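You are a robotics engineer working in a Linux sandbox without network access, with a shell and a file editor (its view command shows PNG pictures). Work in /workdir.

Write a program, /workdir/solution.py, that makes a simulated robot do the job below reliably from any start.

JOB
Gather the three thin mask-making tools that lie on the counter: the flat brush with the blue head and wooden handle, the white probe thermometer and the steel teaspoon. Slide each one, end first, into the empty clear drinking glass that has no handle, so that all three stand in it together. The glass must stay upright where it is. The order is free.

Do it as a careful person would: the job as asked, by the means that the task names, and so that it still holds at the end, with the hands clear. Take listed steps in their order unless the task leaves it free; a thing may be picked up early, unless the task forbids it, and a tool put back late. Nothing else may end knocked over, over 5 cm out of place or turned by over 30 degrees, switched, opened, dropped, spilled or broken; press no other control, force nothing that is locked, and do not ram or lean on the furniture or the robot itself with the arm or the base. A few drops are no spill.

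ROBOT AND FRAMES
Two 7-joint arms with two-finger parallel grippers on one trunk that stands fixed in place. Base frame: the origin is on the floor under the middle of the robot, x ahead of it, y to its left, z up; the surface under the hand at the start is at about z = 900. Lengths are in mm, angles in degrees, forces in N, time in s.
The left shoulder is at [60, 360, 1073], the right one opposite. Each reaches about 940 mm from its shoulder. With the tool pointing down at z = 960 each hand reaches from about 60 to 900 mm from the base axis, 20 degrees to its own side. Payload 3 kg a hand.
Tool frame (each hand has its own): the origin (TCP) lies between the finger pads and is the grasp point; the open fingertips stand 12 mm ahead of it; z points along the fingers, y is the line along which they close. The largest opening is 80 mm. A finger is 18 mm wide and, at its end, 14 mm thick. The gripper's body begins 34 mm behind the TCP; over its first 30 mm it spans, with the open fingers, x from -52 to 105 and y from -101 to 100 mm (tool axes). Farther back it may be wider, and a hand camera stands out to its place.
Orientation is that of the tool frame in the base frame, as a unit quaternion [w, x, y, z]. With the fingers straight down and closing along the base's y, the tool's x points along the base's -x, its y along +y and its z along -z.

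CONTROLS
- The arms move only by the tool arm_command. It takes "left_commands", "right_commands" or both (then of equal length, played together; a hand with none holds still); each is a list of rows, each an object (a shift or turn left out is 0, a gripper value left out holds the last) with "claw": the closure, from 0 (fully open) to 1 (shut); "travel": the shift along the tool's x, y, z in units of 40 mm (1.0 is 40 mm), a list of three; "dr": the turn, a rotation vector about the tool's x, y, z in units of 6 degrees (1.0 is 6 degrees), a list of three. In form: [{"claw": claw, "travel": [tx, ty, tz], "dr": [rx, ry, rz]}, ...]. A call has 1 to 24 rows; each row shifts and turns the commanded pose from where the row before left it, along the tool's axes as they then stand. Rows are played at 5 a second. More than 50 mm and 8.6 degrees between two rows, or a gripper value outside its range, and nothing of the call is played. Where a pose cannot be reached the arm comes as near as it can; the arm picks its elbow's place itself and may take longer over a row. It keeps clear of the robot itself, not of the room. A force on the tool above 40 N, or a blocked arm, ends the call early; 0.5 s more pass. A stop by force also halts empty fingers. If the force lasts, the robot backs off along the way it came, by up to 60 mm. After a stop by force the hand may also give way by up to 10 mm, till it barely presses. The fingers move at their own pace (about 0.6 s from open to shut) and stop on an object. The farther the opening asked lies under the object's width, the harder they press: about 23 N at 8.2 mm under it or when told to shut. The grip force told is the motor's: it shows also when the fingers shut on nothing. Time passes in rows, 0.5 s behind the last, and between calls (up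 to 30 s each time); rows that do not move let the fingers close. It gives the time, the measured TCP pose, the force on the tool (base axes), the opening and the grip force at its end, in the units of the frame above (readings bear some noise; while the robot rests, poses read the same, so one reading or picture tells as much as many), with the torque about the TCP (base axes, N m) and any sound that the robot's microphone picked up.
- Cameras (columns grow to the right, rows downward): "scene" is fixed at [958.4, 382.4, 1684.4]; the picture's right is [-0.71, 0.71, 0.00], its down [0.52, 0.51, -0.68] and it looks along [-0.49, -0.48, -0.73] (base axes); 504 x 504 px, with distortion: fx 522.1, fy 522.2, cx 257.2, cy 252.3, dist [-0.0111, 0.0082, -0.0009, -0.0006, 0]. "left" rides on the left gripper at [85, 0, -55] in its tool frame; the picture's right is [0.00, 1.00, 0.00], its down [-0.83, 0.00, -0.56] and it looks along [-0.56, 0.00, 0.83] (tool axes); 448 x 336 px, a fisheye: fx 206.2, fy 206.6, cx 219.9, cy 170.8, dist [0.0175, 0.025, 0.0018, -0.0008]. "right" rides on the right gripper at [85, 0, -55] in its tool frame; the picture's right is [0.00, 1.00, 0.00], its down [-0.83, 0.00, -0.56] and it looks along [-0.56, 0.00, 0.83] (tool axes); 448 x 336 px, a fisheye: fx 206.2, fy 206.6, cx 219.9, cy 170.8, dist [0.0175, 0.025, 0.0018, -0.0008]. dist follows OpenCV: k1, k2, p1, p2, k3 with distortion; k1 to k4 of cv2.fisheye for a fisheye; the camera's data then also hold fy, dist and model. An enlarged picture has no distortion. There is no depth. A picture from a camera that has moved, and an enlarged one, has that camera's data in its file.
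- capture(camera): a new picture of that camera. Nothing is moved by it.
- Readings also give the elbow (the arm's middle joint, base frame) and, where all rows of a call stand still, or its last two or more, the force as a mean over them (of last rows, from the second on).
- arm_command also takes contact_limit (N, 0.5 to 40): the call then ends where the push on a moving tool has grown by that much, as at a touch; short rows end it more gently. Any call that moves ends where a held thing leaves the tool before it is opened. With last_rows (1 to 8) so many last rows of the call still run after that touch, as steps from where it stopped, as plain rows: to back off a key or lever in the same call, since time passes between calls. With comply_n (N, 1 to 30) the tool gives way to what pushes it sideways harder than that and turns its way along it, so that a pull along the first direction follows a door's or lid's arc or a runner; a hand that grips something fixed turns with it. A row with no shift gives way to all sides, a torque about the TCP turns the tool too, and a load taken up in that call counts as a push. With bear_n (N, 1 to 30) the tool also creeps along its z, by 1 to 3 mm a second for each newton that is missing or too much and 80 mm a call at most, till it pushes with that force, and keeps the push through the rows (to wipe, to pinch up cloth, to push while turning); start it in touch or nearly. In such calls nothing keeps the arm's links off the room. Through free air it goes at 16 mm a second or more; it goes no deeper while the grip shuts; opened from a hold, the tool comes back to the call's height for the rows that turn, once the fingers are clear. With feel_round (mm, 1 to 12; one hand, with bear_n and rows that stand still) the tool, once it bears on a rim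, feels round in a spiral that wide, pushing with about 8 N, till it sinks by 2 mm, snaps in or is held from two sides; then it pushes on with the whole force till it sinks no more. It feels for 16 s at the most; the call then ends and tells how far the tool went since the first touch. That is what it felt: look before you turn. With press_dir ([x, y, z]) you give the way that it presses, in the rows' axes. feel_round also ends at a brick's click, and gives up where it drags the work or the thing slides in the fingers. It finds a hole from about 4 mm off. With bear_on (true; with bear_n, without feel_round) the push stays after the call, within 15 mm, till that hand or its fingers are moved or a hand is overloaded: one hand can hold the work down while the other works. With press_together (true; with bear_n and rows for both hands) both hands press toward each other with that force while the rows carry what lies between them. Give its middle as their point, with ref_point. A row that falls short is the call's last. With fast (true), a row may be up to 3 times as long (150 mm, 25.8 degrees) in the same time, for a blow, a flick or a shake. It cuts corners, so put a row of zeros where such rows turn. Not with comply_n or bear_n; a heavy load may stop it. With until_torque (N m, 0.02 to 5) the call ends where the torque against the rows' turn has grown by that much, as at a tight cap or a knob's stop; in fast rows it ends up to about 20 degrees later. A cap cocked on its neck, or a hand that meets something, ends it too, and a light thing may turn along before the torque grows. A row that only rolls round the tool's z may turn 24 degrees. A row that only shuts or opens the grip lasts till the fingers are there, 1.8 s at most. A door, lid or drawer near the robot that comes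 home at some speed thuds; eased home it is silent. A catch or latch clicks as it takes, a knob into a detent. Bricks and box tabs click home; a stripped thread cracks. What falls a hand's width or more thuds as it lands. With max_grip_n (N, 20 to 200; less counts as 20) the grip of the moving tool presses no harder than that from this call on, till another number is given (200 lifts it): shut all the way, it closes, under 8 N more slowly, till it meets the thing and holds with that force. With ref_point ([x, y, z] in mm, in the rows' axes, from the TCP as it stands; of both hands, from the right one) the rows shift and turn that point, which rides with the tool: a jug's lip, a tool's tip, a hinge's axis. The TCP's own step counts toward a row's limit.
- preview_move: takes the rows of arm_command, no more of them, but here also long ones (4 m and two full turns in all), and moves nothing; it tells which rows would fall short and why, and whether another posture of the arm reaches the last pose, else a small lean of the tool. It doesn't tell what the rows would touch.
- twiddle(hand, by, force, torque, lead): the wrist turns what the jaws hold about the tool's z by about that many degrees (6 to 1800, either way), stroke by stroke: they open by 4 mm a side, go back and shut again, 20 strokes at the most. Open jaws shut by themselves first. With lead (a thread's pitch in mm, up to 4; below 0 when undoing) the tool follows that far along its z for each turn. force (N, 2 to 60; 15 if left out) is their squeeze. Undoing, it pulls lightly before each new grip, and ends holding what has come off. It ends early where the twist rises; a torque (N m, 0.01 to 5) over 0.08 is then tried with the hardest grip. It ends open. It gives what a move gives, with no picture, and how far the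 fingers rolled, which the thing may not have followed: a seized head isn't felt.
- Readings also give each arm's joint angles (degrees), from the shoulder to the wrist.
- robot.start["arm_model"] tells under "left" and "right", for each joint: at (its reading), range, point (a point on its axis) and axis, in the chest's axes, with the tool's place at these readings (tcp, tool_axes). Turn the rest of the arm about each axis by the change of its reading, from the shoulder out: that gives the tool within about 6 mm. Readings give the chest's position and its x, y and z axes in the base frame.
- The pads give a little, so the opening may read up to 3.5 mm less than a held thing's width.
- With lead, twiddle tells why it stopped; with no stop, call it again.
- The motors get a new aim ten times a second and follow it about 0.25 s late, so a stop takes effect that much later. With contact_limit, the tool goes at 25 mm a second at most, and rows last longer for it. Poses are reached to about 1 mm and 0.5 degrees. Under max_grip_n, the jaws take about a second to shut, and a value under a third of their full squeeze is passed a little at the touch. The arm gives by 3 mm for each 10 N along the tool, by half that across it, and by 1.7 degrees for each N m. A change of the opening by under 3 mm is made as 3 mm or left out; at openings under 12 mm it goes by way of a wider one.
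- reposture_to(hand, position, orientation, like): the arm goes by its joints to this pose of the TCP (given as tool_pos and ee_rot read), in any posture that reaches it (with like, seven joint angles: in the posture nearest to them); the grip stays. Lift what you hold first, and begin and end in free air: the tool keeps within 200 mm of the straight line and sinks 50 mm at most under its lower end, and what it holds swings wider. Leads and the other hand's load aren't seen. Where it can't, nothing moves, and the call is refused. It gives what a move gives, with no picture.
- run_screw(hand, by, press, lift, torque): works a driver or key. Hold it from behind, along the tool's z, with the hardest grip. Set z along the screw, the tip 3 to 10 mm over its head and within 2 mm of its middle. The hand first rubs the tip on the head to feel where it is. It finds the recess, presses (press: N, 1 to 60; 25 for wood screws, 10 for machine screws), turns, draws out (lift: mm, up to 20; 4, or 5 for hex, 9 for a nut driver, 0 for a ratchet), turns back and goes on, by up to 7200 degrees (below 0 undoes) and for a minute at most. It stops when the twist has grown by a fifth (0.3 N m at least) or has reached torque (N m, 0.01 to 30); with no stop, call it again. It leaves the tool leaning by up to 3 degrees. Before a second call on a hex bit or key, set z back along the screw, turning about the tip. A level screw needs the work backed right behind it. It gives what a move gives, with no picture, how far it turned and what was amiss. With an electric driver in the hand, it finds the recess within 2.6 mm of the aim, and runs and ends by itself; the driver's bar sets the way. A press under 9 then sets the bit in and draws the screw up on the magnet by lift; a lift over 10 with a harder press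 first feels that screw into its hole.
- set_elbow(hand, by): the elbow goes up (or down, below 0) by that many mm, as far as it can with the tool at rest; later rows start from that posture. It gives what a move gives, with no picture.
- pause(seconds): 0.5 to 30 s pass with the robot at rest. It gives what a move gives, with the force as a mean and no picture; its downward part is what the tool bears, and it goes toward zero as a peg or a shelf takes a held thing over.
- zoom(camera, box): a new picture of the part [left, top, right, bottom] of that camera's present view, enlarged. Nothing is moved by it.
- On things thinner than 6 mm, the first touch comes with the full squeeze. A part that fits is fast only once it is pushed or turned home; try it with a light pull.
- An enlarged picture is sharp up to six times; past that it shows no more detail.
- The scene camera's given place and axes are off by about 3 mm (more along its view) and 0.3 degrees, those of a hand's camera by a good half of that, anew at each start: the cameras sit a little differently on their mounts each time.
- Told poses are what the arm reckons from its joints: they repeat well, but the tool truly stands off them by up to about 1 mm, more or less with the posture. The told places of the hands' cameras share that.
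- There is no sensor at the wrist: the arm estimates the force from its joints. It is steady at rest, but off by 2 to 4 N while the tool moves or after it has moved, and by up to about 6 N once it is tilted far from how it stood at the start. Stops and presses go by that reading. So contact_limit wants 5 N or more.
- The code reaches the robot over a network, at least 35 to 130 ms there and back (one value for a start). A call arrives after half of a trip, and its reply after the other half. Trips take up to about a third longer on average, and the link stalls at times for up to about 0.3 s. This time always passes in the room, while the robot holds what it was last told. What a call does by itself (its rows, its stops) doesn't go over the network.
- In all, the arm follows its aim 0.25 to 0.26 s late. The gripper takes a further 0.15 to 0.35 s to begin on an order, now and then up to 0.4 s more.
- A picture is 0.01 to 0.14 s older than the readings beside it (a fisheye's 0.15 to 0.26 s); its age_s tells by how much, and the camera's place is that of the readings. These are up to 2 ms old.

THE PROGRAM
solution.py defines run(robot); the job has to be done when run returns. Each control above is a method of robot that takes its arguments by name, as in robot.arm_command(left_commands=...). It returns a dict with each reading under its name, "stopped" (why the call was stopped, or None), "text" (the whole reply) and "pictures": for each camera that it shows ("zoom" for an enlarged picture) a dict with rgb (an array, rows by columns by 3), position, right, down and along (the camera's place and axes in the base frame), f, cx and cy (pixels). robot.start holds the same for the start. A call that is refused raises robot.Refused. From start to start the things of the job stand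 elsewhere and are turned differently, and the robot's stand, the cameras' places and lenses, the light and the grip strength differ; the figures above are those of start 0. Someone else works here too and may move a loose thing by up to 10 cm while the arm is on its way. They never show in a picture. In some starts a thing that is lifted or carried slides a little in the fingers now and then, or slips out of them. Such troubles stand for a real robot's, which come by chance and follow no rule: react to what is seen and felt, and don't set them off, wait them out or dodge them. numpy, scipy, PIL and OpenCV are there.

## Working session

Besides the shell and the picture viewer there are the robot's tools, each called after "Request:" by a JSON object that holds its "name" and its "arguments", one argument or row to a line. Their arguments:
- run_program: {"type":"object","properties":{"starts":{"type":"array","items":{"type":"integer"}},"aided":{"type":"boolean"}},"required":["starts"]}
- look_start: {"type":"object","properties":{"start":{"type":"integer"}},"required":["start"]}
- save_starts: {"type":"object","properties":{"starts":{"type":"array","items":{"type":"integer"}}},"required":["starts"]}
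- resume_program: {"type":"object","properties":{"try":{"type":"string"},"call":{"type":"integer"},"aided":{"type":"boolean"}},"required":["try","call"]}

Start 0 reads:
time_s: 0.0
left_tool_pos: [518.9, 106.2, 1236.0]
left_ee_rot: [0.0, 0.001, 1.0, 0.0]
left_wrist_force: [0.0, 0.0, 0.0]
left_torque: [0.0, 0.0, 0.0]
left_gripper_width: 80.2
left_gripper_force: 0.2
left_joint angles: [24.8, -6.5, 3.9, 101.8, 0.5, 84.7, 28.5]
left_elbow: [98.9, 335.9, 1396.0]
right_tool_pos: [560.0, -287.3, 1242.5]
right_ee_rot: [0.0, 0.001, 1.0, 0.0]
right_wrist_force: [0.0, 0.0, 0.0]
right_torque: [0.0, 0.0, 0.0]
right_gripper_width: 80.2
right_gripper_force: 0.1
right_joint angles: [4.0, -9.7, 3.8, 104.3, 0.7, 85.4, 7.8]
right_elbow: [87.1, -352.9, 1397.9]
chest position: [-0.2, -0.1, 1073.1]
chest axes: [[1.0, -0.0002, 0.0], [0.0002, 1.0, 0.0], [0.0, 0.0, 1.0]]
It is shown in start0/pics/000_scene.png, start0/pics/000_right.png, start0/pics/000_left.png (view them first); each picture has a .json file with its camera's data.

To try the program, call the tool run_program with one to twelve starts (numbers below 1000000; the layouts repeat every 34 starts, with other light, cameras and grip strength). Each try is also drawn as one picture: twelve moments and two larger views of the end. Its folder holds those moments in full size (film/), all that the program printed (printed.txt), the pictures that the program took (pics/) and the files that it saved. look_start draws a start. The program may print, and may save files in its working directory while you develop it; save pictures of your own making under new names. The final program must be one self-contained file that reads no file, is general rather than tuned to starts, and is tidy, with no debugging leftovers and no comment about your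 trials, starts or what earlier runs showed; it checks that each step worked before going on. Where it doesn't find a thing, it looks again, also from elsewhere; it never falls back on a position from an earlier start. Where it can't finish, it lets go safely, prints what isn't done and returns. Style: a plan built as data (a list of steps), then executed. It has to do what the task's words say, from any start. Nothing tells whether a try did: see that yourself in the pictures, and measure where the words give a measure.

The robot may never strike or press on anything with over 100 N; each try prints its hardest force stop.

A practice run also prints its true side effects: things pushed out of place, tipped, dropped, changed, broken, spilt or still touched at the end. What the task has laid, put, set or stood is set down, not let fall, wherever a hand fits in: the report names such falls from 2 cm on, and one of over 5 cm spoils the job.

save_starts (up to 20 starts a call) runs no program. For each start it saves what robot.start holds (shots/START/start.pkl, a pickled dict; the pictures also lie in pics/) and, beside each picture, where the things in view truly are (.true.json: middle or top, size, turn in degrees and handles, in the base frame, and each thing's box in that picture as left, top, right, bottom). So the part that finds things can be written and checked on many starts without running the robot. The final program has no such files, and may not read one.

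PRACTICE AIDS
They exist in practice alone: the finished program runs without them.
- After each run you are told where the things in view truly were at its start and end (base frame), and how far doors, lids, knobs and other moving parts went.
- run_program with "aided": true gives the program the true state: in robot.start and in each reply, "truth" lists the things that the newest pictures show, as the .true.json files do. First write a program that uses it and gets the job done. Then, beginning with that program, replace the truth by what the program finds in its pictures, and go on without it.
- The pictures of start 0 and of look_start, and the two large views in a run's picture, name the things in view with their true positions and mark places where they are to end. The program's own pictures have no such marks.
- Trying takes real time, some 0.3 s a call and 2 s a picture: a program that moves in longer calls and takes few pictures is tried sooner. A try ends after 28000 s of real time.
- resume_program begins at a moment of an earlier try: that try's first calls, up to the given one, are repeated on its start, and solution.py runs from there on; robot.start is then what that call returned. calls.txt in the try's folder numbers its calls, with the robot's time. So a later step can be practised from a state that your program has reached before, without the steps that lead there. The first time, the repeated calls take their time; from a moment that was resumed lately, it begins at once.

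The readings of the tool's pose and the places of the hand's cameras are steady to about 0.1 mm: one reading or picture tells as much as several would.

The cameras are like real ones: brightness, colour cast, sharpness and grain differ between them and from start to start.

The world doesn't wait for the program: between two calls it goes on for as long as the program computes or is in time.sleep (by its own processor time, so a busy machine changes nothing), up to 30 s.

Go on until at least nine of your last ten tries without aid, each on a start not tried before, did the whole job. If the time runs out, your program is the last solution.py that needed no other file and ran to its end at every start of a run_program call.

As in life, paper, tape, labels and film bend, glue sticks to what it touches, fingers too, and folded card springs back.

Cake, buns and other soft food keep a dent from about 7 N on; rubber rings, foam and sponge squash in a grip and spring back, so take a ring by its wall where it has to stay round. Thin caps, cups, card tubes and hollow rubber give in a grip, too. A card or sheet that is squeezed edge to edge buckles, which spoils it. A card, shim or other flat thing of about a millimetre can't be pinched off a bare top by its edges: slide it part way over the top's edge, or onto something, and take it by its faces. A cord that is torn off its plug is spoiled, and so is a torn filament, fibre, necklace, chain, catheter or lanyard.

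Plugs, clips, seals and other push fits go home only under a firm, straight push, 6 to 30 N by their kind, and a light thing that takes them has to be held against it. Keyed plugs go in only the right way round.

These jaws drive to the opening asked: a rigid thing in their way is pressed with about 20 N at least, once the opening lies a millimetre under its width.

```bash
cd /workdir; ls -laR . | head -50; cat start0/pics/*.json; nproc; free -g; python3 -c "import sys, numpy, scipy, cv2, PIL; print(sys.version, numpy.__version__, scipy.__version__, cv2.__version__, PIL.__version__)"
```

```text
.:
total 16
drwxr-xr-x  4 agent agent 4096 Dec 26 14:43 .
drwxr-xr-x 22 root  root  4096 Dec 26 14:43 ..
drwxr-xr-x  2 agent agent 4096 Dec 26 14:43 pics
drwxr-xr-x  3 agent agent 4096 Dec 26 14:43 start0

./pics:
total 8
drwxr-xr-x 2 agent agent 4096 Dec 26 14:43 .
drwxr-xr-x 4 agent agent 4096 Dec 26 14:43 ..

./start0:
total 12
drwxr-xr-x 3 agent agent 4096 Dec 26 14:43 .
drwxr-xr-x 4 agent agent 4096 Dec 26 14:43 ..
drwxr-xr-x 2 agent agent 4096 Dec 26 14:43 pics

./start0/pics:
total 840
drwxr-xr-x 2 agent agent   4096 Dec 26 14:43 .
drwxr-xr-x 3 agent agent   4096 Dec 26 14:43 ..
-rw-r--r-- 1 agent agent    268 Jan  1  1970 000_left.json
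-rw-r--r-- 1 agent agent 211889 Jan  1  1970 000_left.png
-rw-r--r-- 1 agent agent    270 Jan  1  1970 000_right.json
-rw-r--r-- 1 agent agent 229843 Jan  1  1970 000_right.png
-rw-r--r-- 1 agent agent    276 Jan  1  1970 000_scene.json
-rw-r--r-- 1 agent agent 389655 Jan  1  1970 000_scene.png
{"position": [433.1, 105.9, 1290.3], "right": [0.0014, 1.0, -0.0008], "down": [0.8251, -0.0007, 0.565], "along": [0.565, -0.0014, -0.8251], "f": 206.2, "cx": 219.9, "cy": 170.8, "fy": 206.6, "dist": [0.0175, 0.025, 0.0018, -0.0008], "model": "fisheye", "age_s": 0.154}{"position": [475.0, -287.6, 1297.4], "right": [0.0011, 1.0, -0.0001], "down": [0.8254, -0.0009, 0.5646], "along": [0.5645, -0.0006, -0.8254], "f": 206.2, "cx": 219.9, "cy": 170.8, "fy": 206.6, "dist": [0.0175, 0.025, 0.0018, -0.0008], "model": "fisheye", "age_s": 0.25}{"position": [958.4, 382.4, 1684.4], "right": [-0.7056, 0.7087, 0.0], "down": [0.5164, 0.5142, -0.6848], "along": [-0.4853, -0.4832, -0.7288], "f": 522.1, "cx": 257.2, "cy": 252.3, "fy": 522.2, "dist": [-0.0111, 0.0082, -0.0009, -0.0006, 0], "model": "radial", "age_s": 0.089}2
               total        used        free      shared  buff/cache   available
Mem:               3           0           3           0           0           3
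Swap:              0           0           0
3.13.15 (main, Aug  5 2026, 12:25:43) [GCC 15.3.0] 2.3.5 1.16.1 4.12.0 12.3.0
```

View /workdir/start0/pics/000_scene.png

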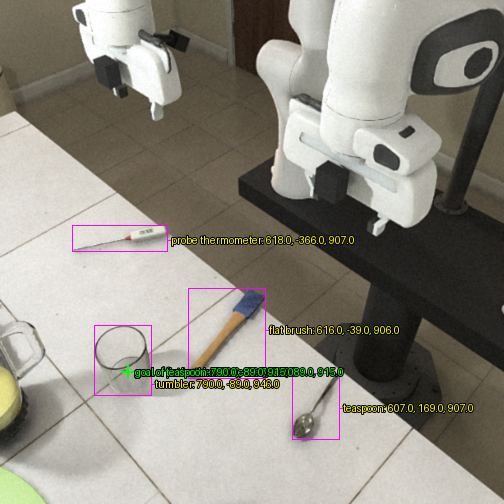

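View /workdir/start0/pics/000_right.png

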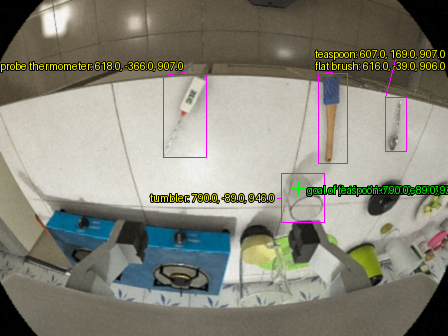

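View /workdir/start0/pics/000_left.png

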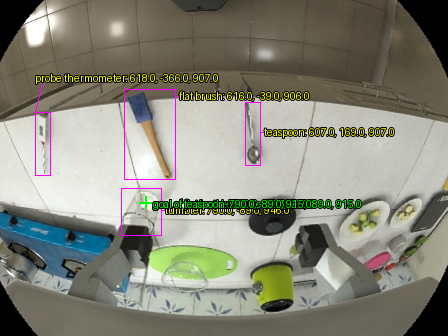

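Request:
{"name": "save_starts", "arguments": {
  "starts": [0,1,2,3,4,5,6,7,8,9,10,11,12,13,14,15,16,17,18,19]
}}

```text
shots/0: start.pkl, pics/000_scene.true.json, pics/000_right.true.json, pics/000_left.true.json
shots/1: start.pkl, pics/000_scene.true.json, pics/000_right.true.json, pics/000_left.true.json
shots/2: start.pkl, pics/000_scene.true.json, pics/000_right.true.json, pics/000_left.true.json
shots/3: start.pkl, pics/000_scene.true.json, pics/000_right.true.json, pics/000_left.true.json
shots/4: start.pkl, pics/000_scene.true.json, pics/000_right.true.json, pics/000_left.true.json
shots/5: start.pkl, pics/000_scene.true.json, pics/000_right.true.json, pics/000_left.true.json
shots/6: start.pkl, pics/000_scene.true.json, pics/000_right.true.json, pics/000_left.true.json
shots/7: start.pkl, pics/000_scene.true.json, pics/000_right.true.json, pics/000_left.true.json
shots/8: start.pkl, pics/000_scene.true.json, pics/000_right.true.json, pics/000_left.true.json
shots/9: start.pkl, pics/000_scene.true.json, pics/000_right.true.json, pics/000_left.true.json
shots/10: start.pkl, pics/000_scene.true.json, pics/000_right.true.json, pics/000_left.true.json
shots/11: start.pkl, pics/000_scene.true.json, pics/000_right.true.json, pics/000_left.true.json
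shots/12: start.pkl, pics/000_scene.true.json, pics/000_right.true.json, pics/000_left.true.json
shots/13: start.pkl, pics/000_scene.true.json, pics/000_right.true.json, pics/000_left.true.json
shots/14: start.pkl, pics/000_scene.true.json, pics/000_right.true.json, pics/000_left.true.json
shots/15: start.pkl, pics/000_scene.true.json, pics/000_right.true.json, pics/000_left.true.json
shots/16: start.pkl, pics/000_scene.true.json, pics/000_right.true.json, pics/000_left.true.json
shots/17: start.pkl, pics/000_scene.true.json, pics/000_right.true.json, pics/000_left.true.json
shots/18: start.pkl, pics/000_scene.true.json, pics/000_right.true.json, pics/000_left.true.json
shots/19: start.pkl, pics/000_scene.true.json, pics/000_right.true.json, pics/000_left.true.json
```

Request:
{"name": "save_starts", "arguments": {
  "starts": [20,21,22,23,24,25,26,27,28,29,30,31,32,33]
}}

```text
shots/20: start.pkl, pics/000_scene.true.json, pics/000_right.true.json, pics/000_left.true.json
shots/21: start.pkl, pics/000_scene.true.json, pics/000_right.true.json, pics/000_left.true.json
shots/22: start.pkl, pics/000_scene.true.json, pics/000_right.true.json, pics/000_left.true.json
shots/23: start.pkl, pics/000_scene.true.json, pics/000_right.true.json, pics/000_left.true.json
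shots/24: start.pkl, pics/000_scene.true.json, pics/000_right.true.json, pics/000_left.true.json
shots/25: start.pkl, pics/000_scene.true.json, pics/000_right.true.json, pics/000_left.true.json
shots/26: start.pkl, pics/000_scene.true.json, pics/000_right.true.json, pics/000_left.true.json
shots/27: start.pkl, pics/000_scene.true.json, pics/000_right.true.json, pics/000_left.true.json
shots/28: start.pkl, pics/000_scene.true.json, pics/000_right.true.json, pics/000_left.true.json
shots/29: start.pkl, pics/000_scene.true.json, pics/000_right.true.json, pics/000_left.true.json
shots/30: start.pkl, pics/000_scene.true.json, pics/000_right.true.json, pics/000_left.true.json
shots/31: start.pkl, pics/000_scene.true.json, pics/000_right.true.json, pics/000_left.true.json
shots/32: start.pkl, pics/000_scene.true.json, pics/000_right.true.json, pics/000_left.true.json
shots/33: start.pkl, pics/000_scene.true.json, pics/000_right.true.json, pics/000_left.true.json
```

```bash
cd /workdir; ls -R shots/0; cat shots/0/pics/000_scene.true.json; echo; cat shots/0/pics/000_left.true.json; python3 -c "
import pickle
d=pickle.load(open('shots/0/start.pkl','rb'))
for k,v in d.items():
    if k=='pictures':
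        for c,p in v.items(): print(c,{a:(b if a!='rgb' else b.shape) for a,b in p.items()})
    else: print(k,':',v)
"
```

```text
shots/0:
pics
start.pkl

shots/0/pics:
000_left.json
000_left.png
000_left.true.json
000_right.json
000_right.png
000_right.true.json
000_scene.json
000_scene.png
000_scene.true.json
{"time_s": 0.0, "things": [{"name": "flat brush", "centre": [616.0, -39.0, 906.0], "size": [206.0, 36.0, 11.0], "yaw": -168.0, "tilt": 0, "foot_top_z": [900.0, 911.0], "handles": [[654.0, -31.0, 905.0]], "box": [188, 288, 265, 378]}, {"name": "tumbler", "centre": [790.0, -89.0, 946.0], "size": [80.0, 78.0, 92.0], "yaw": 34.0, "tilt": 0, "foot_top_z": [900.0, 992.0], "box": [94, 325, 151, 395]}, {"name": "probe thermometer", "centre": [618.0, -366.0, 907.0], "size": [196.0, 24.0, 15.0], "yaw": -28.0, "tilt": 0, "foot_top_z": [900.0, 915.0], "box": [72, 225, 167, 251]}, {"name": "teaspoon", "centre": [607.0, 169.0, 907.0], "size": [140.0, 29.0, 14.0], "yaw": 11.0, "tilt": 0, "foot_top_z": [900.0, 914.0], "handles": [[588.0, 165.0, 907.0]], "box": [292, 373, 339, 439]}]}
{"time_s": 0.0, "things": [{"name": "flat brush", "centre": [616.0, -39.0, 906.0], "size": [206.0, 36.0, 11.0], "yaw": -168.0, "tilt": 0, "foot_top_z": [900.0, 911.0], "handles": [[654.0, -31.0, 905.0]], "box": [124, 89, 175, 179]}, {"name": "tumbler", "centre": [790.0, -89.0, 946.0], "size": [80.0, 78.0, 92.0], "yaw": 34.0, "tilt": 0, "foot_top_z": [900.0, 992.0], "box": [121, 188, 161, 235]}, {"name": "probe thermometer", "centre": [618.0, -366.0, 907.0], "size": [196.0, 24.0, 15.0], "yaw": -28.0, "tilt": 0, "foot_top_z": [900.0, 915.0], "box": [35, 112, 50, 175]}, {"name": "teaspoon", "centre": [607.0, 169.0, 907.0], "size": [140.0, 29.0, 14.0], "yaw": 11.0, "tilt": 0, "foot_top_z": [900.0, 914.0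], "handles": [[588.0, 165.0, 907.0]], "box": [245, 102, 260, 165]}]}stopped : None
text : time_s: 0.0
left_tool_pos: [518.9, 106.2, 1236.0]
left_ee_rot: [0.0, 0.001, 1.0, 0.0]
left_wrist_force: [0.0, 0.0, 0.0]
left_torque: [0.0, 0.0, 0.0]
left_gripper_width: 80.2
left_gripper_force: 0.2
left_joint angles: [24.8, -6.5, 3.9, 101.8, 0.5, 84.7, 28.5]
left_elbow: [98.9, 335.9, 1396.0]
right_tool_pos: [560.0, -287.3, 1242.5]
right_ee_rot: [0.0, 0.001, 1.0, 0.0]
right_wrist_force: [0.0, 0.0, 0.0]
right_torque: [0.0, 0.0, 0.0]
right_gripper_width: 80.2
right_gripper_force: 0.1
right_joint angles: [4.0, -9.7, 3.8, 104.3, 0.7, 85.4, 7.8]
right_elbow: [87.1, -352.9, 1397.9]
chest position: [-0.2, -0.1, 1073.1]
chest axes: [[1.0, -0.0002, 0.0], [0.0002, 1.0, 0.0], [0.0, 0.0, 1.0]]
time_s : 0.0
left_tool_pos : [518.9, 106.2, 1236.0]
left_ee_rot : [0.0, 0.001, 1.0, 0.0]
left_wrist_force : [0.0, 0.0, 0.0]
left_torque : [0.0, 0.0, 0.0]
left_gripper_width : 80.2
left_gripper_force : 0.2
left_joint angles : [24.8, -6.5, 3.9, 101.8, 0.5, 84.7, 28.5]
left_elbow : [98.9, 335.9, 1396.0]
right_tool_pos : [560.0, -287.3, 1242.5]
right_ee_rot : [0.0, 0.001, 1.0, 0.0]
right_wrist_force : [0.0, 0.0, 0.0]
right_torque : [0.0, 0.0, 0.0]
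right_gripper_width : 80.2
right_gripper_force : 0.1
right_joint angles : [4.0, -9.7, 3.8, 104.3, 0.7, 85.4, 7.8]
right_elbow : [87.1, -352.9, 1397.9]
chest position : [-0.2, -0.1, 1073.1]
chest axes : [[1.0, -0.0002, 0.0], [0.0002, 1.0, 0.0], [0.0, 0.0, 1.0]]
scene {'position': array([ 958.4,  382.4, 1684.4]), 'right': array([-0.7056,  0.7087,  0.    ]), 'down': array([ 0.5164,  0.5142, -0.6848]), 'along': array([-0.4853, -0.4832, -0.7288]), 'f': 522.1, 'cx': 257.2, 'cy': 252.3, 'fy': 522.2, 'dist': array([-0.0111,  0.0082, -0.0009, -0.0006,  0.    ]), 'model': 'radial', 'age_s': 0.089, 'rgb': (504, 504, 3)}
right {'position': array([ 475. , -287.6, 1297.4]), 'right': array([ 1.1e-03,  1.0e+00, -1.0e-04]), 'down': array([ 0.8254, -0.0009,  0.5646]), 'along': array([ 5.645e-01, -6.000e-04, -8.254e-01]), 'f': 206.2, 'cx': 219.9, 'cy': 170.8, 'fy': 206.6, 'dist': array([ 0.0175,  0.025 ,  0.0018, -0.0008]), 'model': 'fisheye', 'age_s': 0.25, 'rgb': (336, 448, 3)}
left {'position': array([ 433.1,  105.9, 1290.3]), 'right': array([ 1.4e-03,  1.0e+00, -8.0e-04]), 'down': array([ 8.251e-01, -7.000e-04,  5.650e-01]), 'along': array([ 0.565 , -0.0014, -0.8251]), 'f': 206.2, 'cx': 219.9, 'cy': 170.8, 'fy': 206.6, 'dist': array([ 0.0175,  0.025 ,  0.0018, -0.0008]), 'model': 'fisheye', 'age_s': 0.154, 'rgb': (336, 448, 3)}
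arm_model : {'left': {'at': [24.76, -6.53, 3.89, 101.82, 0.45, 84.65, 28.54], 'range': [[-164.0, 164.0], [-99.0, 99.0], [-164.0, 164.0], [6.0, 174.0], [-164.0, 164.0], [-33.0, 179.0], [-209.0, 119.0]], 'point': [[60.0, 360.0, 0.0], [60.0, 360.0, 0.0], [27.4, 375.0, 314.0], [99.3, 335.7, 323.3], [441.4, 148.6, 369.9], [441.4, 148.6, 369.9], [518.8, 106.4, 263.0]], 'axis': [[0.0, 0.0, -1.0], [0.4188, 0.9081, 0.0], [0.1032, -0.0476, -0.9935], [0.4791, 0.8777, 0.0077], [-0.8744, 0.4764, 0.0925], [0.4784, 0.8781, -0.0002], [-0.0006, 0.0005, 1.0]], 'slides': [False, False, False, False, False, False, False], 'tcp': [518.8, 106.4, 163.0], 'tool_axes': [[-1.0, 0.0007, -0.0006], [0.0007, 1.0, -0.0005], [0.0006, -0.0005, -1.0]]}, 'right': {'at': [4.01, -9.75, 3.85, 104.35, 0.67, 85.39, 7.78], 'range': [[-164.0, 164.0], [-99.0, 99.0], [-164.0, 164.0], [6.0, 174.0], [-164.0, 164.0], [-33.0, 179.0], [-209.0, 119.0]], 'point': [[60.0, -360.0, 0.0], [60.0, -360.0, 0.0], [6.6, -363.7, 311.4], [87.2, -352.5, 325.4], [472.9, -299.1, 376.7], [472.9, -299.1, 376.7], [560.1, -287.3, 269.6]], 'axis': [[0.0, 0.0, 1.0], [-0.0699, 0.9976, 0.0], [-0.1689, -0.0118, 0.9856], [-0.1357, 0.9907, -0.0114], [0.9877, 0.1343, -0.0806], [-0.1347, 0.9909, 0.0003], [-0.0002, 0.0002, -1.0]], 'slides': [False, False, False, False, False, False, False], 'tcp': [560.0, -287.2, 169.6], 'tool_axes': [[-1.0, 0.0007, 0.0002], [0.0007, 1.0, 0.0002], [-0.0002, 0.0002, -1.0]]}}
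```

```bash
cd /workdir; mkdir -p dev; cat > dev/summ.py <<'E'
import pickle, json, numpy as np
for s in range(34):
    d=pickle.load(open(f'shots/{s}/start.pkl','rb'))
    T={}
    for c in ['scene','left','right']:
        for t in json.load(open(f'shots/{s}/pics/000_{c}.true.json'))['things']:
            T.setdefault(t['name'],dict(t,cams=''))['cams']+=c[0]
    print(s,'L',d['left_tool_pos'],'R',d['right_tool_pos'],'chest',d['chest position'], 'cam',d['pictures']['scene']['position'])
    for n in sorted(T):
        t=T[n]; print('    ',n.ljust(18),t['centre'],t['size'],t['yaw'],t['tilt'],t['foot_top_z'],t.get('handles'),t['cams'])
E
python3 dev/summ.py
cat > dev/mont.py <<'E'
import pickle, numpy as np, cv2
for c in ['scene','left','right']:
  for k,rng in enumerate([range(0,12),range(12,24),range(24,34)]):
    ims=[]
    for s in rng:
        d=pickle.load(open(f'shots/{s}/start.pkl','rb'))
        im=d['pictures'][c]['rgb'][:,:,::-1].copy()
        cv2.putText(im,str(s),(5,25),0,0.9,(0,0,255),2)
        ims.append(im)
    while len(ims)<12: ims.append(ims[0]*0)
    cv2.imwrite(f'dev/m_{c}_{k}.png',np.vstack([np.hstack(ims[i:i+4]) for i in (0,4,8)]))
E
python3 dev/mont.py
```

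```text
0 L [518.9, 106.2, 1236.0] R [560.0, -287.3, 1242.5] chest [-0.2, -0.1, 1073.1] cam [ 958.4  382.4 1684.4]
     flat brush         [616.0, -39.0, 906.0] [206.0, 36.0, 11.0] -168.0 0 [900.0, 911.0] [[654.0, -31.0, 905.0]] slr
     probe thermometer  [618.0, -366.0, 907.0] [196.0, 24.0, 15.0] -28.0 0 [900.0, 915.0] None slr
     teaspoon           [607.0, 169.0, 907.0] [140.0, 29.0, 14.0] 11.0 0 [900.0, 914.0] [[588.0, 165.0, 907.0]] slr
     tumbler            [790.0, -89.0, 946.0] [80.0, 78.0, 92.0] 34.0 0 [900.0, 992.0] None slr
1 L [562.3, 368.8, 1239.8] R [562.5, -216.3, 1213.0] chest [0.1, -0.1, 1073.1] cam [ 851.1 -561.5 1650.9]
     blender lid        [855.0, 300.0, 922.0] [136.0, 136.0, 45.0] -90.0 0 [900.0, 945.0] [[855.0, 300.0, 935.0]] slr
     flat brush         [672.0, -5.0, 906.0] [206.0, 36.0, 11.0] 75.0 0 [900.0, 911.0] [[662.0, -42.0, 905.0]] slr
     probe thermometer  [622.0, -225.0, 907.0] [196.0, 24.0, 15.0] -22.0 0 [900.0, 915.0] None slr
     teaspoon           [583.0, 443.0, 907.0] [140.0, 29.0, 14.0] -5.0 0 [900.0, 914.0] [[564.0, 444.0, 907.0]] slr
     tumbler            [835.0, 110.0, 946.0] [80.0, 78.0, 92.0] 88.0 0 [900.0, 992.0] None slr
2 L [549.3, 166.8, 1304.9] R [468.2, -212.5, 1267.5] chest [0.2, -0.1, 1073.1] cam [1152.   476.2 2106. ]
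     flat brush         [639.0, -158.0, 906.0] [206.0, 36.0, 11.0] -6.0 0 [900.0, 911.0] [[601.0, -154.0, 905.0]] slr
     probe thermometer  [635.0, -309.0, 907.0] [196.0, 24.0, 15.0] -96.0 0 [900.0, 915.0] None slr
     teaspoon           [594.0, 353.0, 907.0] [140.0, 29.0, 14.0] -16.0 0 [900.0, 914.0] [[575.0, 358.0, 907.0]] slr
     tumbler            [626.0, -11.0, 946.0] [80.0, 78.0, 92.0] -35.0 0 [900.0, 992.0] None slr
3 L [555.6, 134.2, 1309.0] R [605.9, -322.9, 1233.4] chest [-0.2, -0.1, 1073.0] cam [ 914.4  480.  1728.1]
     blender jug        [911.0, -167.0, 1011.0] [179.0, 128.0, 222.0] -15.0 0 [900.0, 1122.0] [[835.0, -147.0, 1050.0]] slr
     flat brush         [505.0, -53.0, 906.0] [206.0, 36.0, 11.0] -86.0 0 [900.0, 911.0] [[502.0, -14.0, 905.0]] slrTraceback (most recent call last):
  File "/workdir/dev/summ.py", line 10, in <module>
    t=T[n]; print('    ',n.ljust(18),t['centre'],t['size'],t['yaw'],t['tilt'],t['foot_top_z'],t.get('handles'),t['cams'])
                                                 ~^^^^^^^^
KeyError: 'size'
```

```bash
cd /workdir; cat > dev/summ.py <<'E'
import pickle, json, numpy as np
for s in range(34):
    d=pickle.load(open(f'shots/{s}/start.pkl','rb'))
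    T={}
    for c in ['scene','left','right']:
        for t in json.load(open(f'shots/{s}/pics/000_{c}.true.json'))['things']:
            T.setdefault(t['name'],dict(t,cams=''))['cams']+=c[0]
    print(s,'L',[int(v) for v in d['left_tool_pos']],'R',[int(v) for v in d['right_tool_pos']], 'cam',d['pictures']['scene']['position'].astype(int))
    for n in sorted(T):
        t=T[n]
        if 'size' not in t: print('    ',t); continue
        main=n in('flat brush','probe thermometer','teaspoon','tumbler')
        print('  ',n[:12],[int(v) for v in t['centre']],'' if main else t['size'],int(t['yaw']),t['cams'] if t['cams']!='slr' else '', end=';')
    print()
E
python3 dev/summ.py
```

```text
0 L [518, 106, 1236] R [560, -287, 1242] cam [ 958  382 1684]
   flat brush [616, -39, 906]  -168 ;   probe thermo [618, -366, 907]  -28 ;   teaspoon [607, 169, 907]  11 ;   tumbler [790, -89, 946]  34 ;
1 L [562, 368, 1239] R [562, -216, 1213] cam [ 851 -561 1650]
   blender lid [855, 300, 922] [136.0, 136.0, 45.0] -90 ;   flat brush [672, -5, 906]  75 ;   probe thermo [622, -225, 907]  -22 ;   teaspoon [583, 443, 907]  -5 ;   tumbler [835, 110, 946]  88 ;
2 L [549, 166, 1304] R [468, -212, 1267] cam [1152  476 2106]
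   flat brush [639, -158, 906]  -6 ;   probe thermo [635, -309, 907]  -96 ;   teaspoon [594, 353, 907]  -16 ;   tumbler [626, -11, 946]  -35 ;
3 L [555, 134, 1309] R [605, -322, 1233] cam [ 914  480 1728]
   blender jug [911, -167, 1011] [179.0, 128.0, 222.0] -15 ;   flat brush [505, -53, 906]  -86 ;     {'name': 'inner ring knob', 'centre': [871.0, -394.0, 958.0], 'handles': [[864.0, -393.0, 958.0]], 'moves': 'turns', 'axis': [-0.99, 0.1, 0.0], 'pivot': [880.0, -394.0, 958.0], 'now': 0.0, 'shut_open': [0.0, 150.0], 'box': [29, 232, 47, 244], 'cams': 'slr'}
   probe thermo [726, -394, 907]  -44 ;   teaspoon [607, 40, 907]  -62 ;   tumbler [661, 182, 946]  -65 ;
4 L [493, 197, 1230] R [514, -249, 1254] cam [ 802 -518 1818]
   flat brush [628, -40, 906]  -81 ;   probe thermo [722, -285, 907]  -145 ;   teaspoon [611, 232, 907]  7 ;   tumbler [746, 39, 946]  22 ;
5 L [459, 154, 1304] R [541, -255, 1273] cam [1055 -722 1720]
   flat brush [803, -89, 906]  43 ;   probe thermo [792, -448, 907]  -148 ;   teaspoon [785, 220, 907]  -98 ;   tumbler [788, 76, 946]  -20 ;
6 L [610, 225, 1272] R [570, -177, 1256] cam [1187  954 1906]
   blender lid [855, 250, 922] [136.0, 136.0, 45.0] -90 ;   flat brush [632, -70, 906]  -39 ;   probe thermo [787, -349, 907]  -44 ;   teaspoon [619, 412, 907]  137 ;   tumbler [792, 14, 946]  -128 ;
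7 L [497, 227, 1274] R [499, -192, 1299] cam [ 820 -431 1822]
   flat brush [658, -264, 906]  179 ;   probe thermo [632, 11, 907]  172 ;   teaspoon [611, 415, 907]  30 ;   tumbler [734, 118, 946]  14 ;
8 L [647, 221, 1218] R [639, -199, 1211] cam [1048 -457 1790]
   blender jug [961, -167, 1011] [179.0, 128.0, 222.0] -15 ;   blender lid [855, 250, 922] [136.0, 136.0, 45.0] -90 ;   flat brush [808, -54, 906]  92 ;     {'name': 'inner ring knob', 'centre': [921.0, -394.0, 958.0], 'handles': [[914.0, -393.0, 958.0]], 'moves': 'turns', 'axis': [-0.99, 0.1, 0.0], 'pivot': [930.0, -395.0, 958.0], 'now': 0.0, 'shut_open': [0.0, 150.0], 'box': [226, 489, 246, 511], 'cams': 'slr'}
   probe thermo [725, -306, 907]  -49 ;   teaspoon [627, 337, 907]  -121 ;   tumbler [655, 38, 946]  -159 ;
9 L [559, 146, 1252] R [468, -266, 1302] cam [1136  -55 1815]
   flat brush [568, -308, 906]  75 ;   probe thermo [741, -279, 907]  87 ;   teaspoon [705, 340, 907]  33 ;   tumbler [647, -23, 946]  66 ;
10 L [636, 217, 1233] R [543, -271, 1273] cam [1028 -472 1816]
   blender lid [905, 250, 922] [136.0, 136.0, 45.0] -90 ;   flat brush [653, -138, 906]  81 ;   probe thermo [861, -283, 907]  -79 ;   teaspoon [707, 258, 907]  3 ;   tumbler [878, -14, 946]  104 ;
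11 L [573, 196, 1270] R [572, -300, 1240] cam [1075  300 1697]
   flat brush [574, -294, 906]  -103 ;   probe thermo [777, -92, 907]  97 ;   teaspoon [715, 217, 907]  52 ;   tumbler [581, -35, 946]  127 ;
12 L [589, 236, 1208] R [520, -280, 1260] cam [1097  309 1848]
   blender lid [855, 250, 922] [136.0, 136.0, 45.0] -90 ;   flat brush [737, -301, 906]  -64 ;   probe thermo [607, -353, 907]  -62 ;   teaspoon [764, 399, 907]  -25 ;   tumbler [657, 221, 946]  118 ;
13 L [634, 211, 1233] R [545, -227, 1266] cam [1122 -296 1751]
   blender lid [805, 300, 922] [136.0, 136.0, 45.0] -90 ;   flat brush [616, -10, 906]  90 ;   probe thermo [652, -308, 907]  119 ;   teaspoon [516, 307, 907]  69 ;   tumbler [694, -76, 946]  95 ;
14 L [524, 236, 1266] R [577, -239, 1220] cam [1188 -295 1731]
   flat brush [626, -63, 906]  4 ;   probe thermo [586, -311, 907]  -90 ;   teaspoon [599, 353, 907]  106 ;   tumbler [786, -165, 946]  122 ;
15 L [486, 205, 1219] R [494, -208, 1261] cam [ 926 -705 1625]
   flat brush [687, 10, 906]  -58 ;   probe thermo [683, -364, 907]  17 ;   teaspoon [608, 215, 907]  -85 ;   tumbler [847, -32, 946]  -101 ;
16 L [489, 236, 1211] R [599, -179, 1279] cam [1246 -351 1706]
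   flat brush [782, -264, 906]  83 ;   probe thermo [621, -103, 907]  93 ;   teaspoon [623, 422, 907]  59 ;   tumbler [701, 77, 946]  163 ;
17 L [553, 82, 1219] R [424, -320, 1212] cam [ 816  386 1681]
   blender lid [855, 200, 922] [136.0, 136.0, 45.0] -90 ;   flat brush [739, -167, 906]  152 ;   probe thermo [684, -408, 907]  138 ;   teaspoon [642, 26, 907]  -162 ;   tumbler [772, 55, 946]  85 ;
18 L [541, 154, 1235] R [574, -276, 1267] cam [1038 -543 1718]
   flat brush [793, -242, 906]  75 ;   probe thermo [605, -318, 907]  138 ;   teaspoon [730, 409, 907]  91 ;   tumbler [679, 58, 946]  85 ;
19 L [465, 134, 1302] R [562, -387, 1214] cam [1074  596 2187]
   flat brush [572, -229, 906]  83 ;     {'name': 'inner ring knob', 'centre': [921.0, -444.0, 958.0], 'handles': [[914.0, -443.0, 958.0]], 'moves': 'turns', 'axis': [-0.99, 0.1, 0.0], 'pivot': [930.0, -445.0, 958.0], 'now': 0.0, 'shut_open': [0.0, 150.0], 'box': [19, 237, 34, 251], 'cams': 'slr'}
   probe thermo [709, -466, 907]  64 ;   teaspoon [633, 364, 907]  -37 ;   tumbler [638, -34, 946]  83 ;
20 L [623, 284, 1212] R [504, -200, 1277] cam [ 847  457 1929]
   blender lid [855, 250, 922] [136.0, 136.0, 45.0] -90 ;   flat brush [679, -99, 906]  -141 ;   probe thermo [729, -451, 907]  -111 ;   teaspoon [615, 368, 907]  -155 ;   tumbler [698, 48, 946]  -63 ;
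21 L [617, 187, 1238] R [545, -300, 1265] cam [ 964 -759 1576]
   blender lid [855, 300, 922] [136.0, 136.0, 45.0] -90 ;   flat brush [700, -242, 906]  -171 ;   probe thermo [683, -371, 907]  -35 ;   teaspoon [674, 418, 907]  -21 ;   tumbler [789, 58, 946]  -137 ;
22 L [500, 151, 1288] R [577, -240, 1276] cam [1120  677 1990]
   flat brush [649, -42, 906]  -107 ;   probe thermo [781, -379, 907]  65 ;   teaspoon [696, 255, 907]  177 ;   tumbler [763, 24, 946]  84 ;
23 L [533, 264, 1239] R [634, -196, 1215] cam [1179 -356 1543]
   blender jug [961, -167, 1011] [179.0, 128.0, 222.0] -15 ;   flat brush [551, -60, 906]  93 ;     {'name': 'inner ring knob', 'centre': [921.0, -394.0, 958.0], 'handles': [[914.0, -393.0, 958.0]], 'moves': 'turns', 'axis': [-0.99, 0.1, 0.0], 'pivot': [930.0, -394.0, 958.0], 'now': 0.0, 'shut_open': [0.0, 150.0], 'cams': 'slr'}
   probe thermo [713, -127, 907]  134 ;   teaspoon [724, 358, 907]  -103 ;   tumbler [654, 50, 946]  -115 ;
24 L [566, 262, 1228] R [490, -168, 1233] cam [ 815 -705 1657]
   blender lid [855, 250, 922] [136.0, 136.0, 45.0] -90 ;   flat brush [648, -28, 906]  178 ;   probe thermo [744, -287, 907]  -44 ;   teaspoon [601, 210, 907]  -12 ;   tumbler [820, 54, 946]  -101 ;
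25 L [472, 108, 1275] R [579, -345, 1264] cam [ 972 -796 2016]
   flat brush [605, -35, 906]  -85 ;   probe thermo [652, -336, 907]  70 ;   teaspoon [626, 172, 907]  -128 ;   tumbler [762, 21, 946]  -15 ;
26 L [575, 253, 1297] R [611, -280, 1223] cam [1168 -301 1698]
   flat brush [701, 13, 906]  70 ;   probe thermo [771, -189, 907]  146 ;   teaspoon [693, 230, 907]  -44 ;   tumbler [848, 57, 946]  98 ;
27 L [641, 245, 1262] R [460, -152, 1307] cam [ 647 -717 1590]
   blender lid [905, 250, 922] [136.0, 136.0, 45.0] -90 ;   flat brush [630, -17, 906]  76 ;   probe thermo [710, -269, 907]  -162 ;   teaspoon [651, 357, 907]  41 ;   tumbler [801, -1, 946]  162 ;
28 L [613, 209, 1246] R [531, -263, 1274] cam [1088 -914 1736]
   blender lid [905, 200, 922] [136.0, 136.0, 45.0] -90 ;   flat brush [682, -149, 906]  2 ;   probe thermo [865, -145, 907]  86 ;   teaspoon [705, 219, 907]  -149 ;   tumbler [714, -61, 946]  27 ;
29 L [557, 154, 1299] R [469, -303, 1272] cam [ 1147 -1026  1722]
   flat brush [612, -124, 906]  -166 ;   probe thermo [765, -365, 907]  -6 ;   teaspoon [648, 175, 907]  174 ;   tumbler [656, -11, 946]  130 ;
30 L [592, 150, 1213] R [503, -284, 1216] cam [1182 -563 1677]
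   blender lid [905, 200, 922] [136.0, 136.0, 45.0] -90 ;   flat brush [661, -117, 906]  59 ;   probe thermo [638, -427, 907]  -139 ;   teaspoon [611, 97, 907]  87 ;   tumbler [857, -37, 946]  -36 ;
31 L [630, 185, 1233] R [582, -294, 1273] cam [1109  517 1707]
   blender lid [905, 200, 922] [136.0, 136.0, 45.0] -90 ;   flat brush [809, -154, 906]  136 ;   probe thermo [685, -491, 907]  -173 ;   teaspoon [776, 285, 907]  76 ;   tumbler [856, 13, 946]  -118 ;
32 L [572, 152, 1268] R [437, -302, 1307] cam [ 896  370 1893]
   flat brush [629, -124, 906]  107 ;   probe thermo [705, -450, 907]  119 ;   teaspoon [649, 264, 907]  -104 ;   tumbler [793, -92, 946]  -85 ;
33 L [533, 198, 1279] R [671, -194, 1208] cam [1186  922 1903]
   blender jug [961, -117, 1011] [179.0, 128.0, 222.0] -15 ;   flat brush [723, -4, 906]  -178 ;     {'name': 'inner ring knob', 'centre': [921.0, -344.0, 958.0], 'handles': [[914.0, -343.0, 958.0]], 'moves': 'turns', 'axis': [-0.99, 0.1, 0.0], 'pivot': [930.0, -345.0, 958.0], 'now': 0.0, 'shut_open': [0.0, 150.0], 'cams': 'slr'}
   probe thermo [687, -406, 907]  -15 ;   teaspoon [623, 417, 907]  -128 ;   tumbler [614, 101, 946]  49 ;
```

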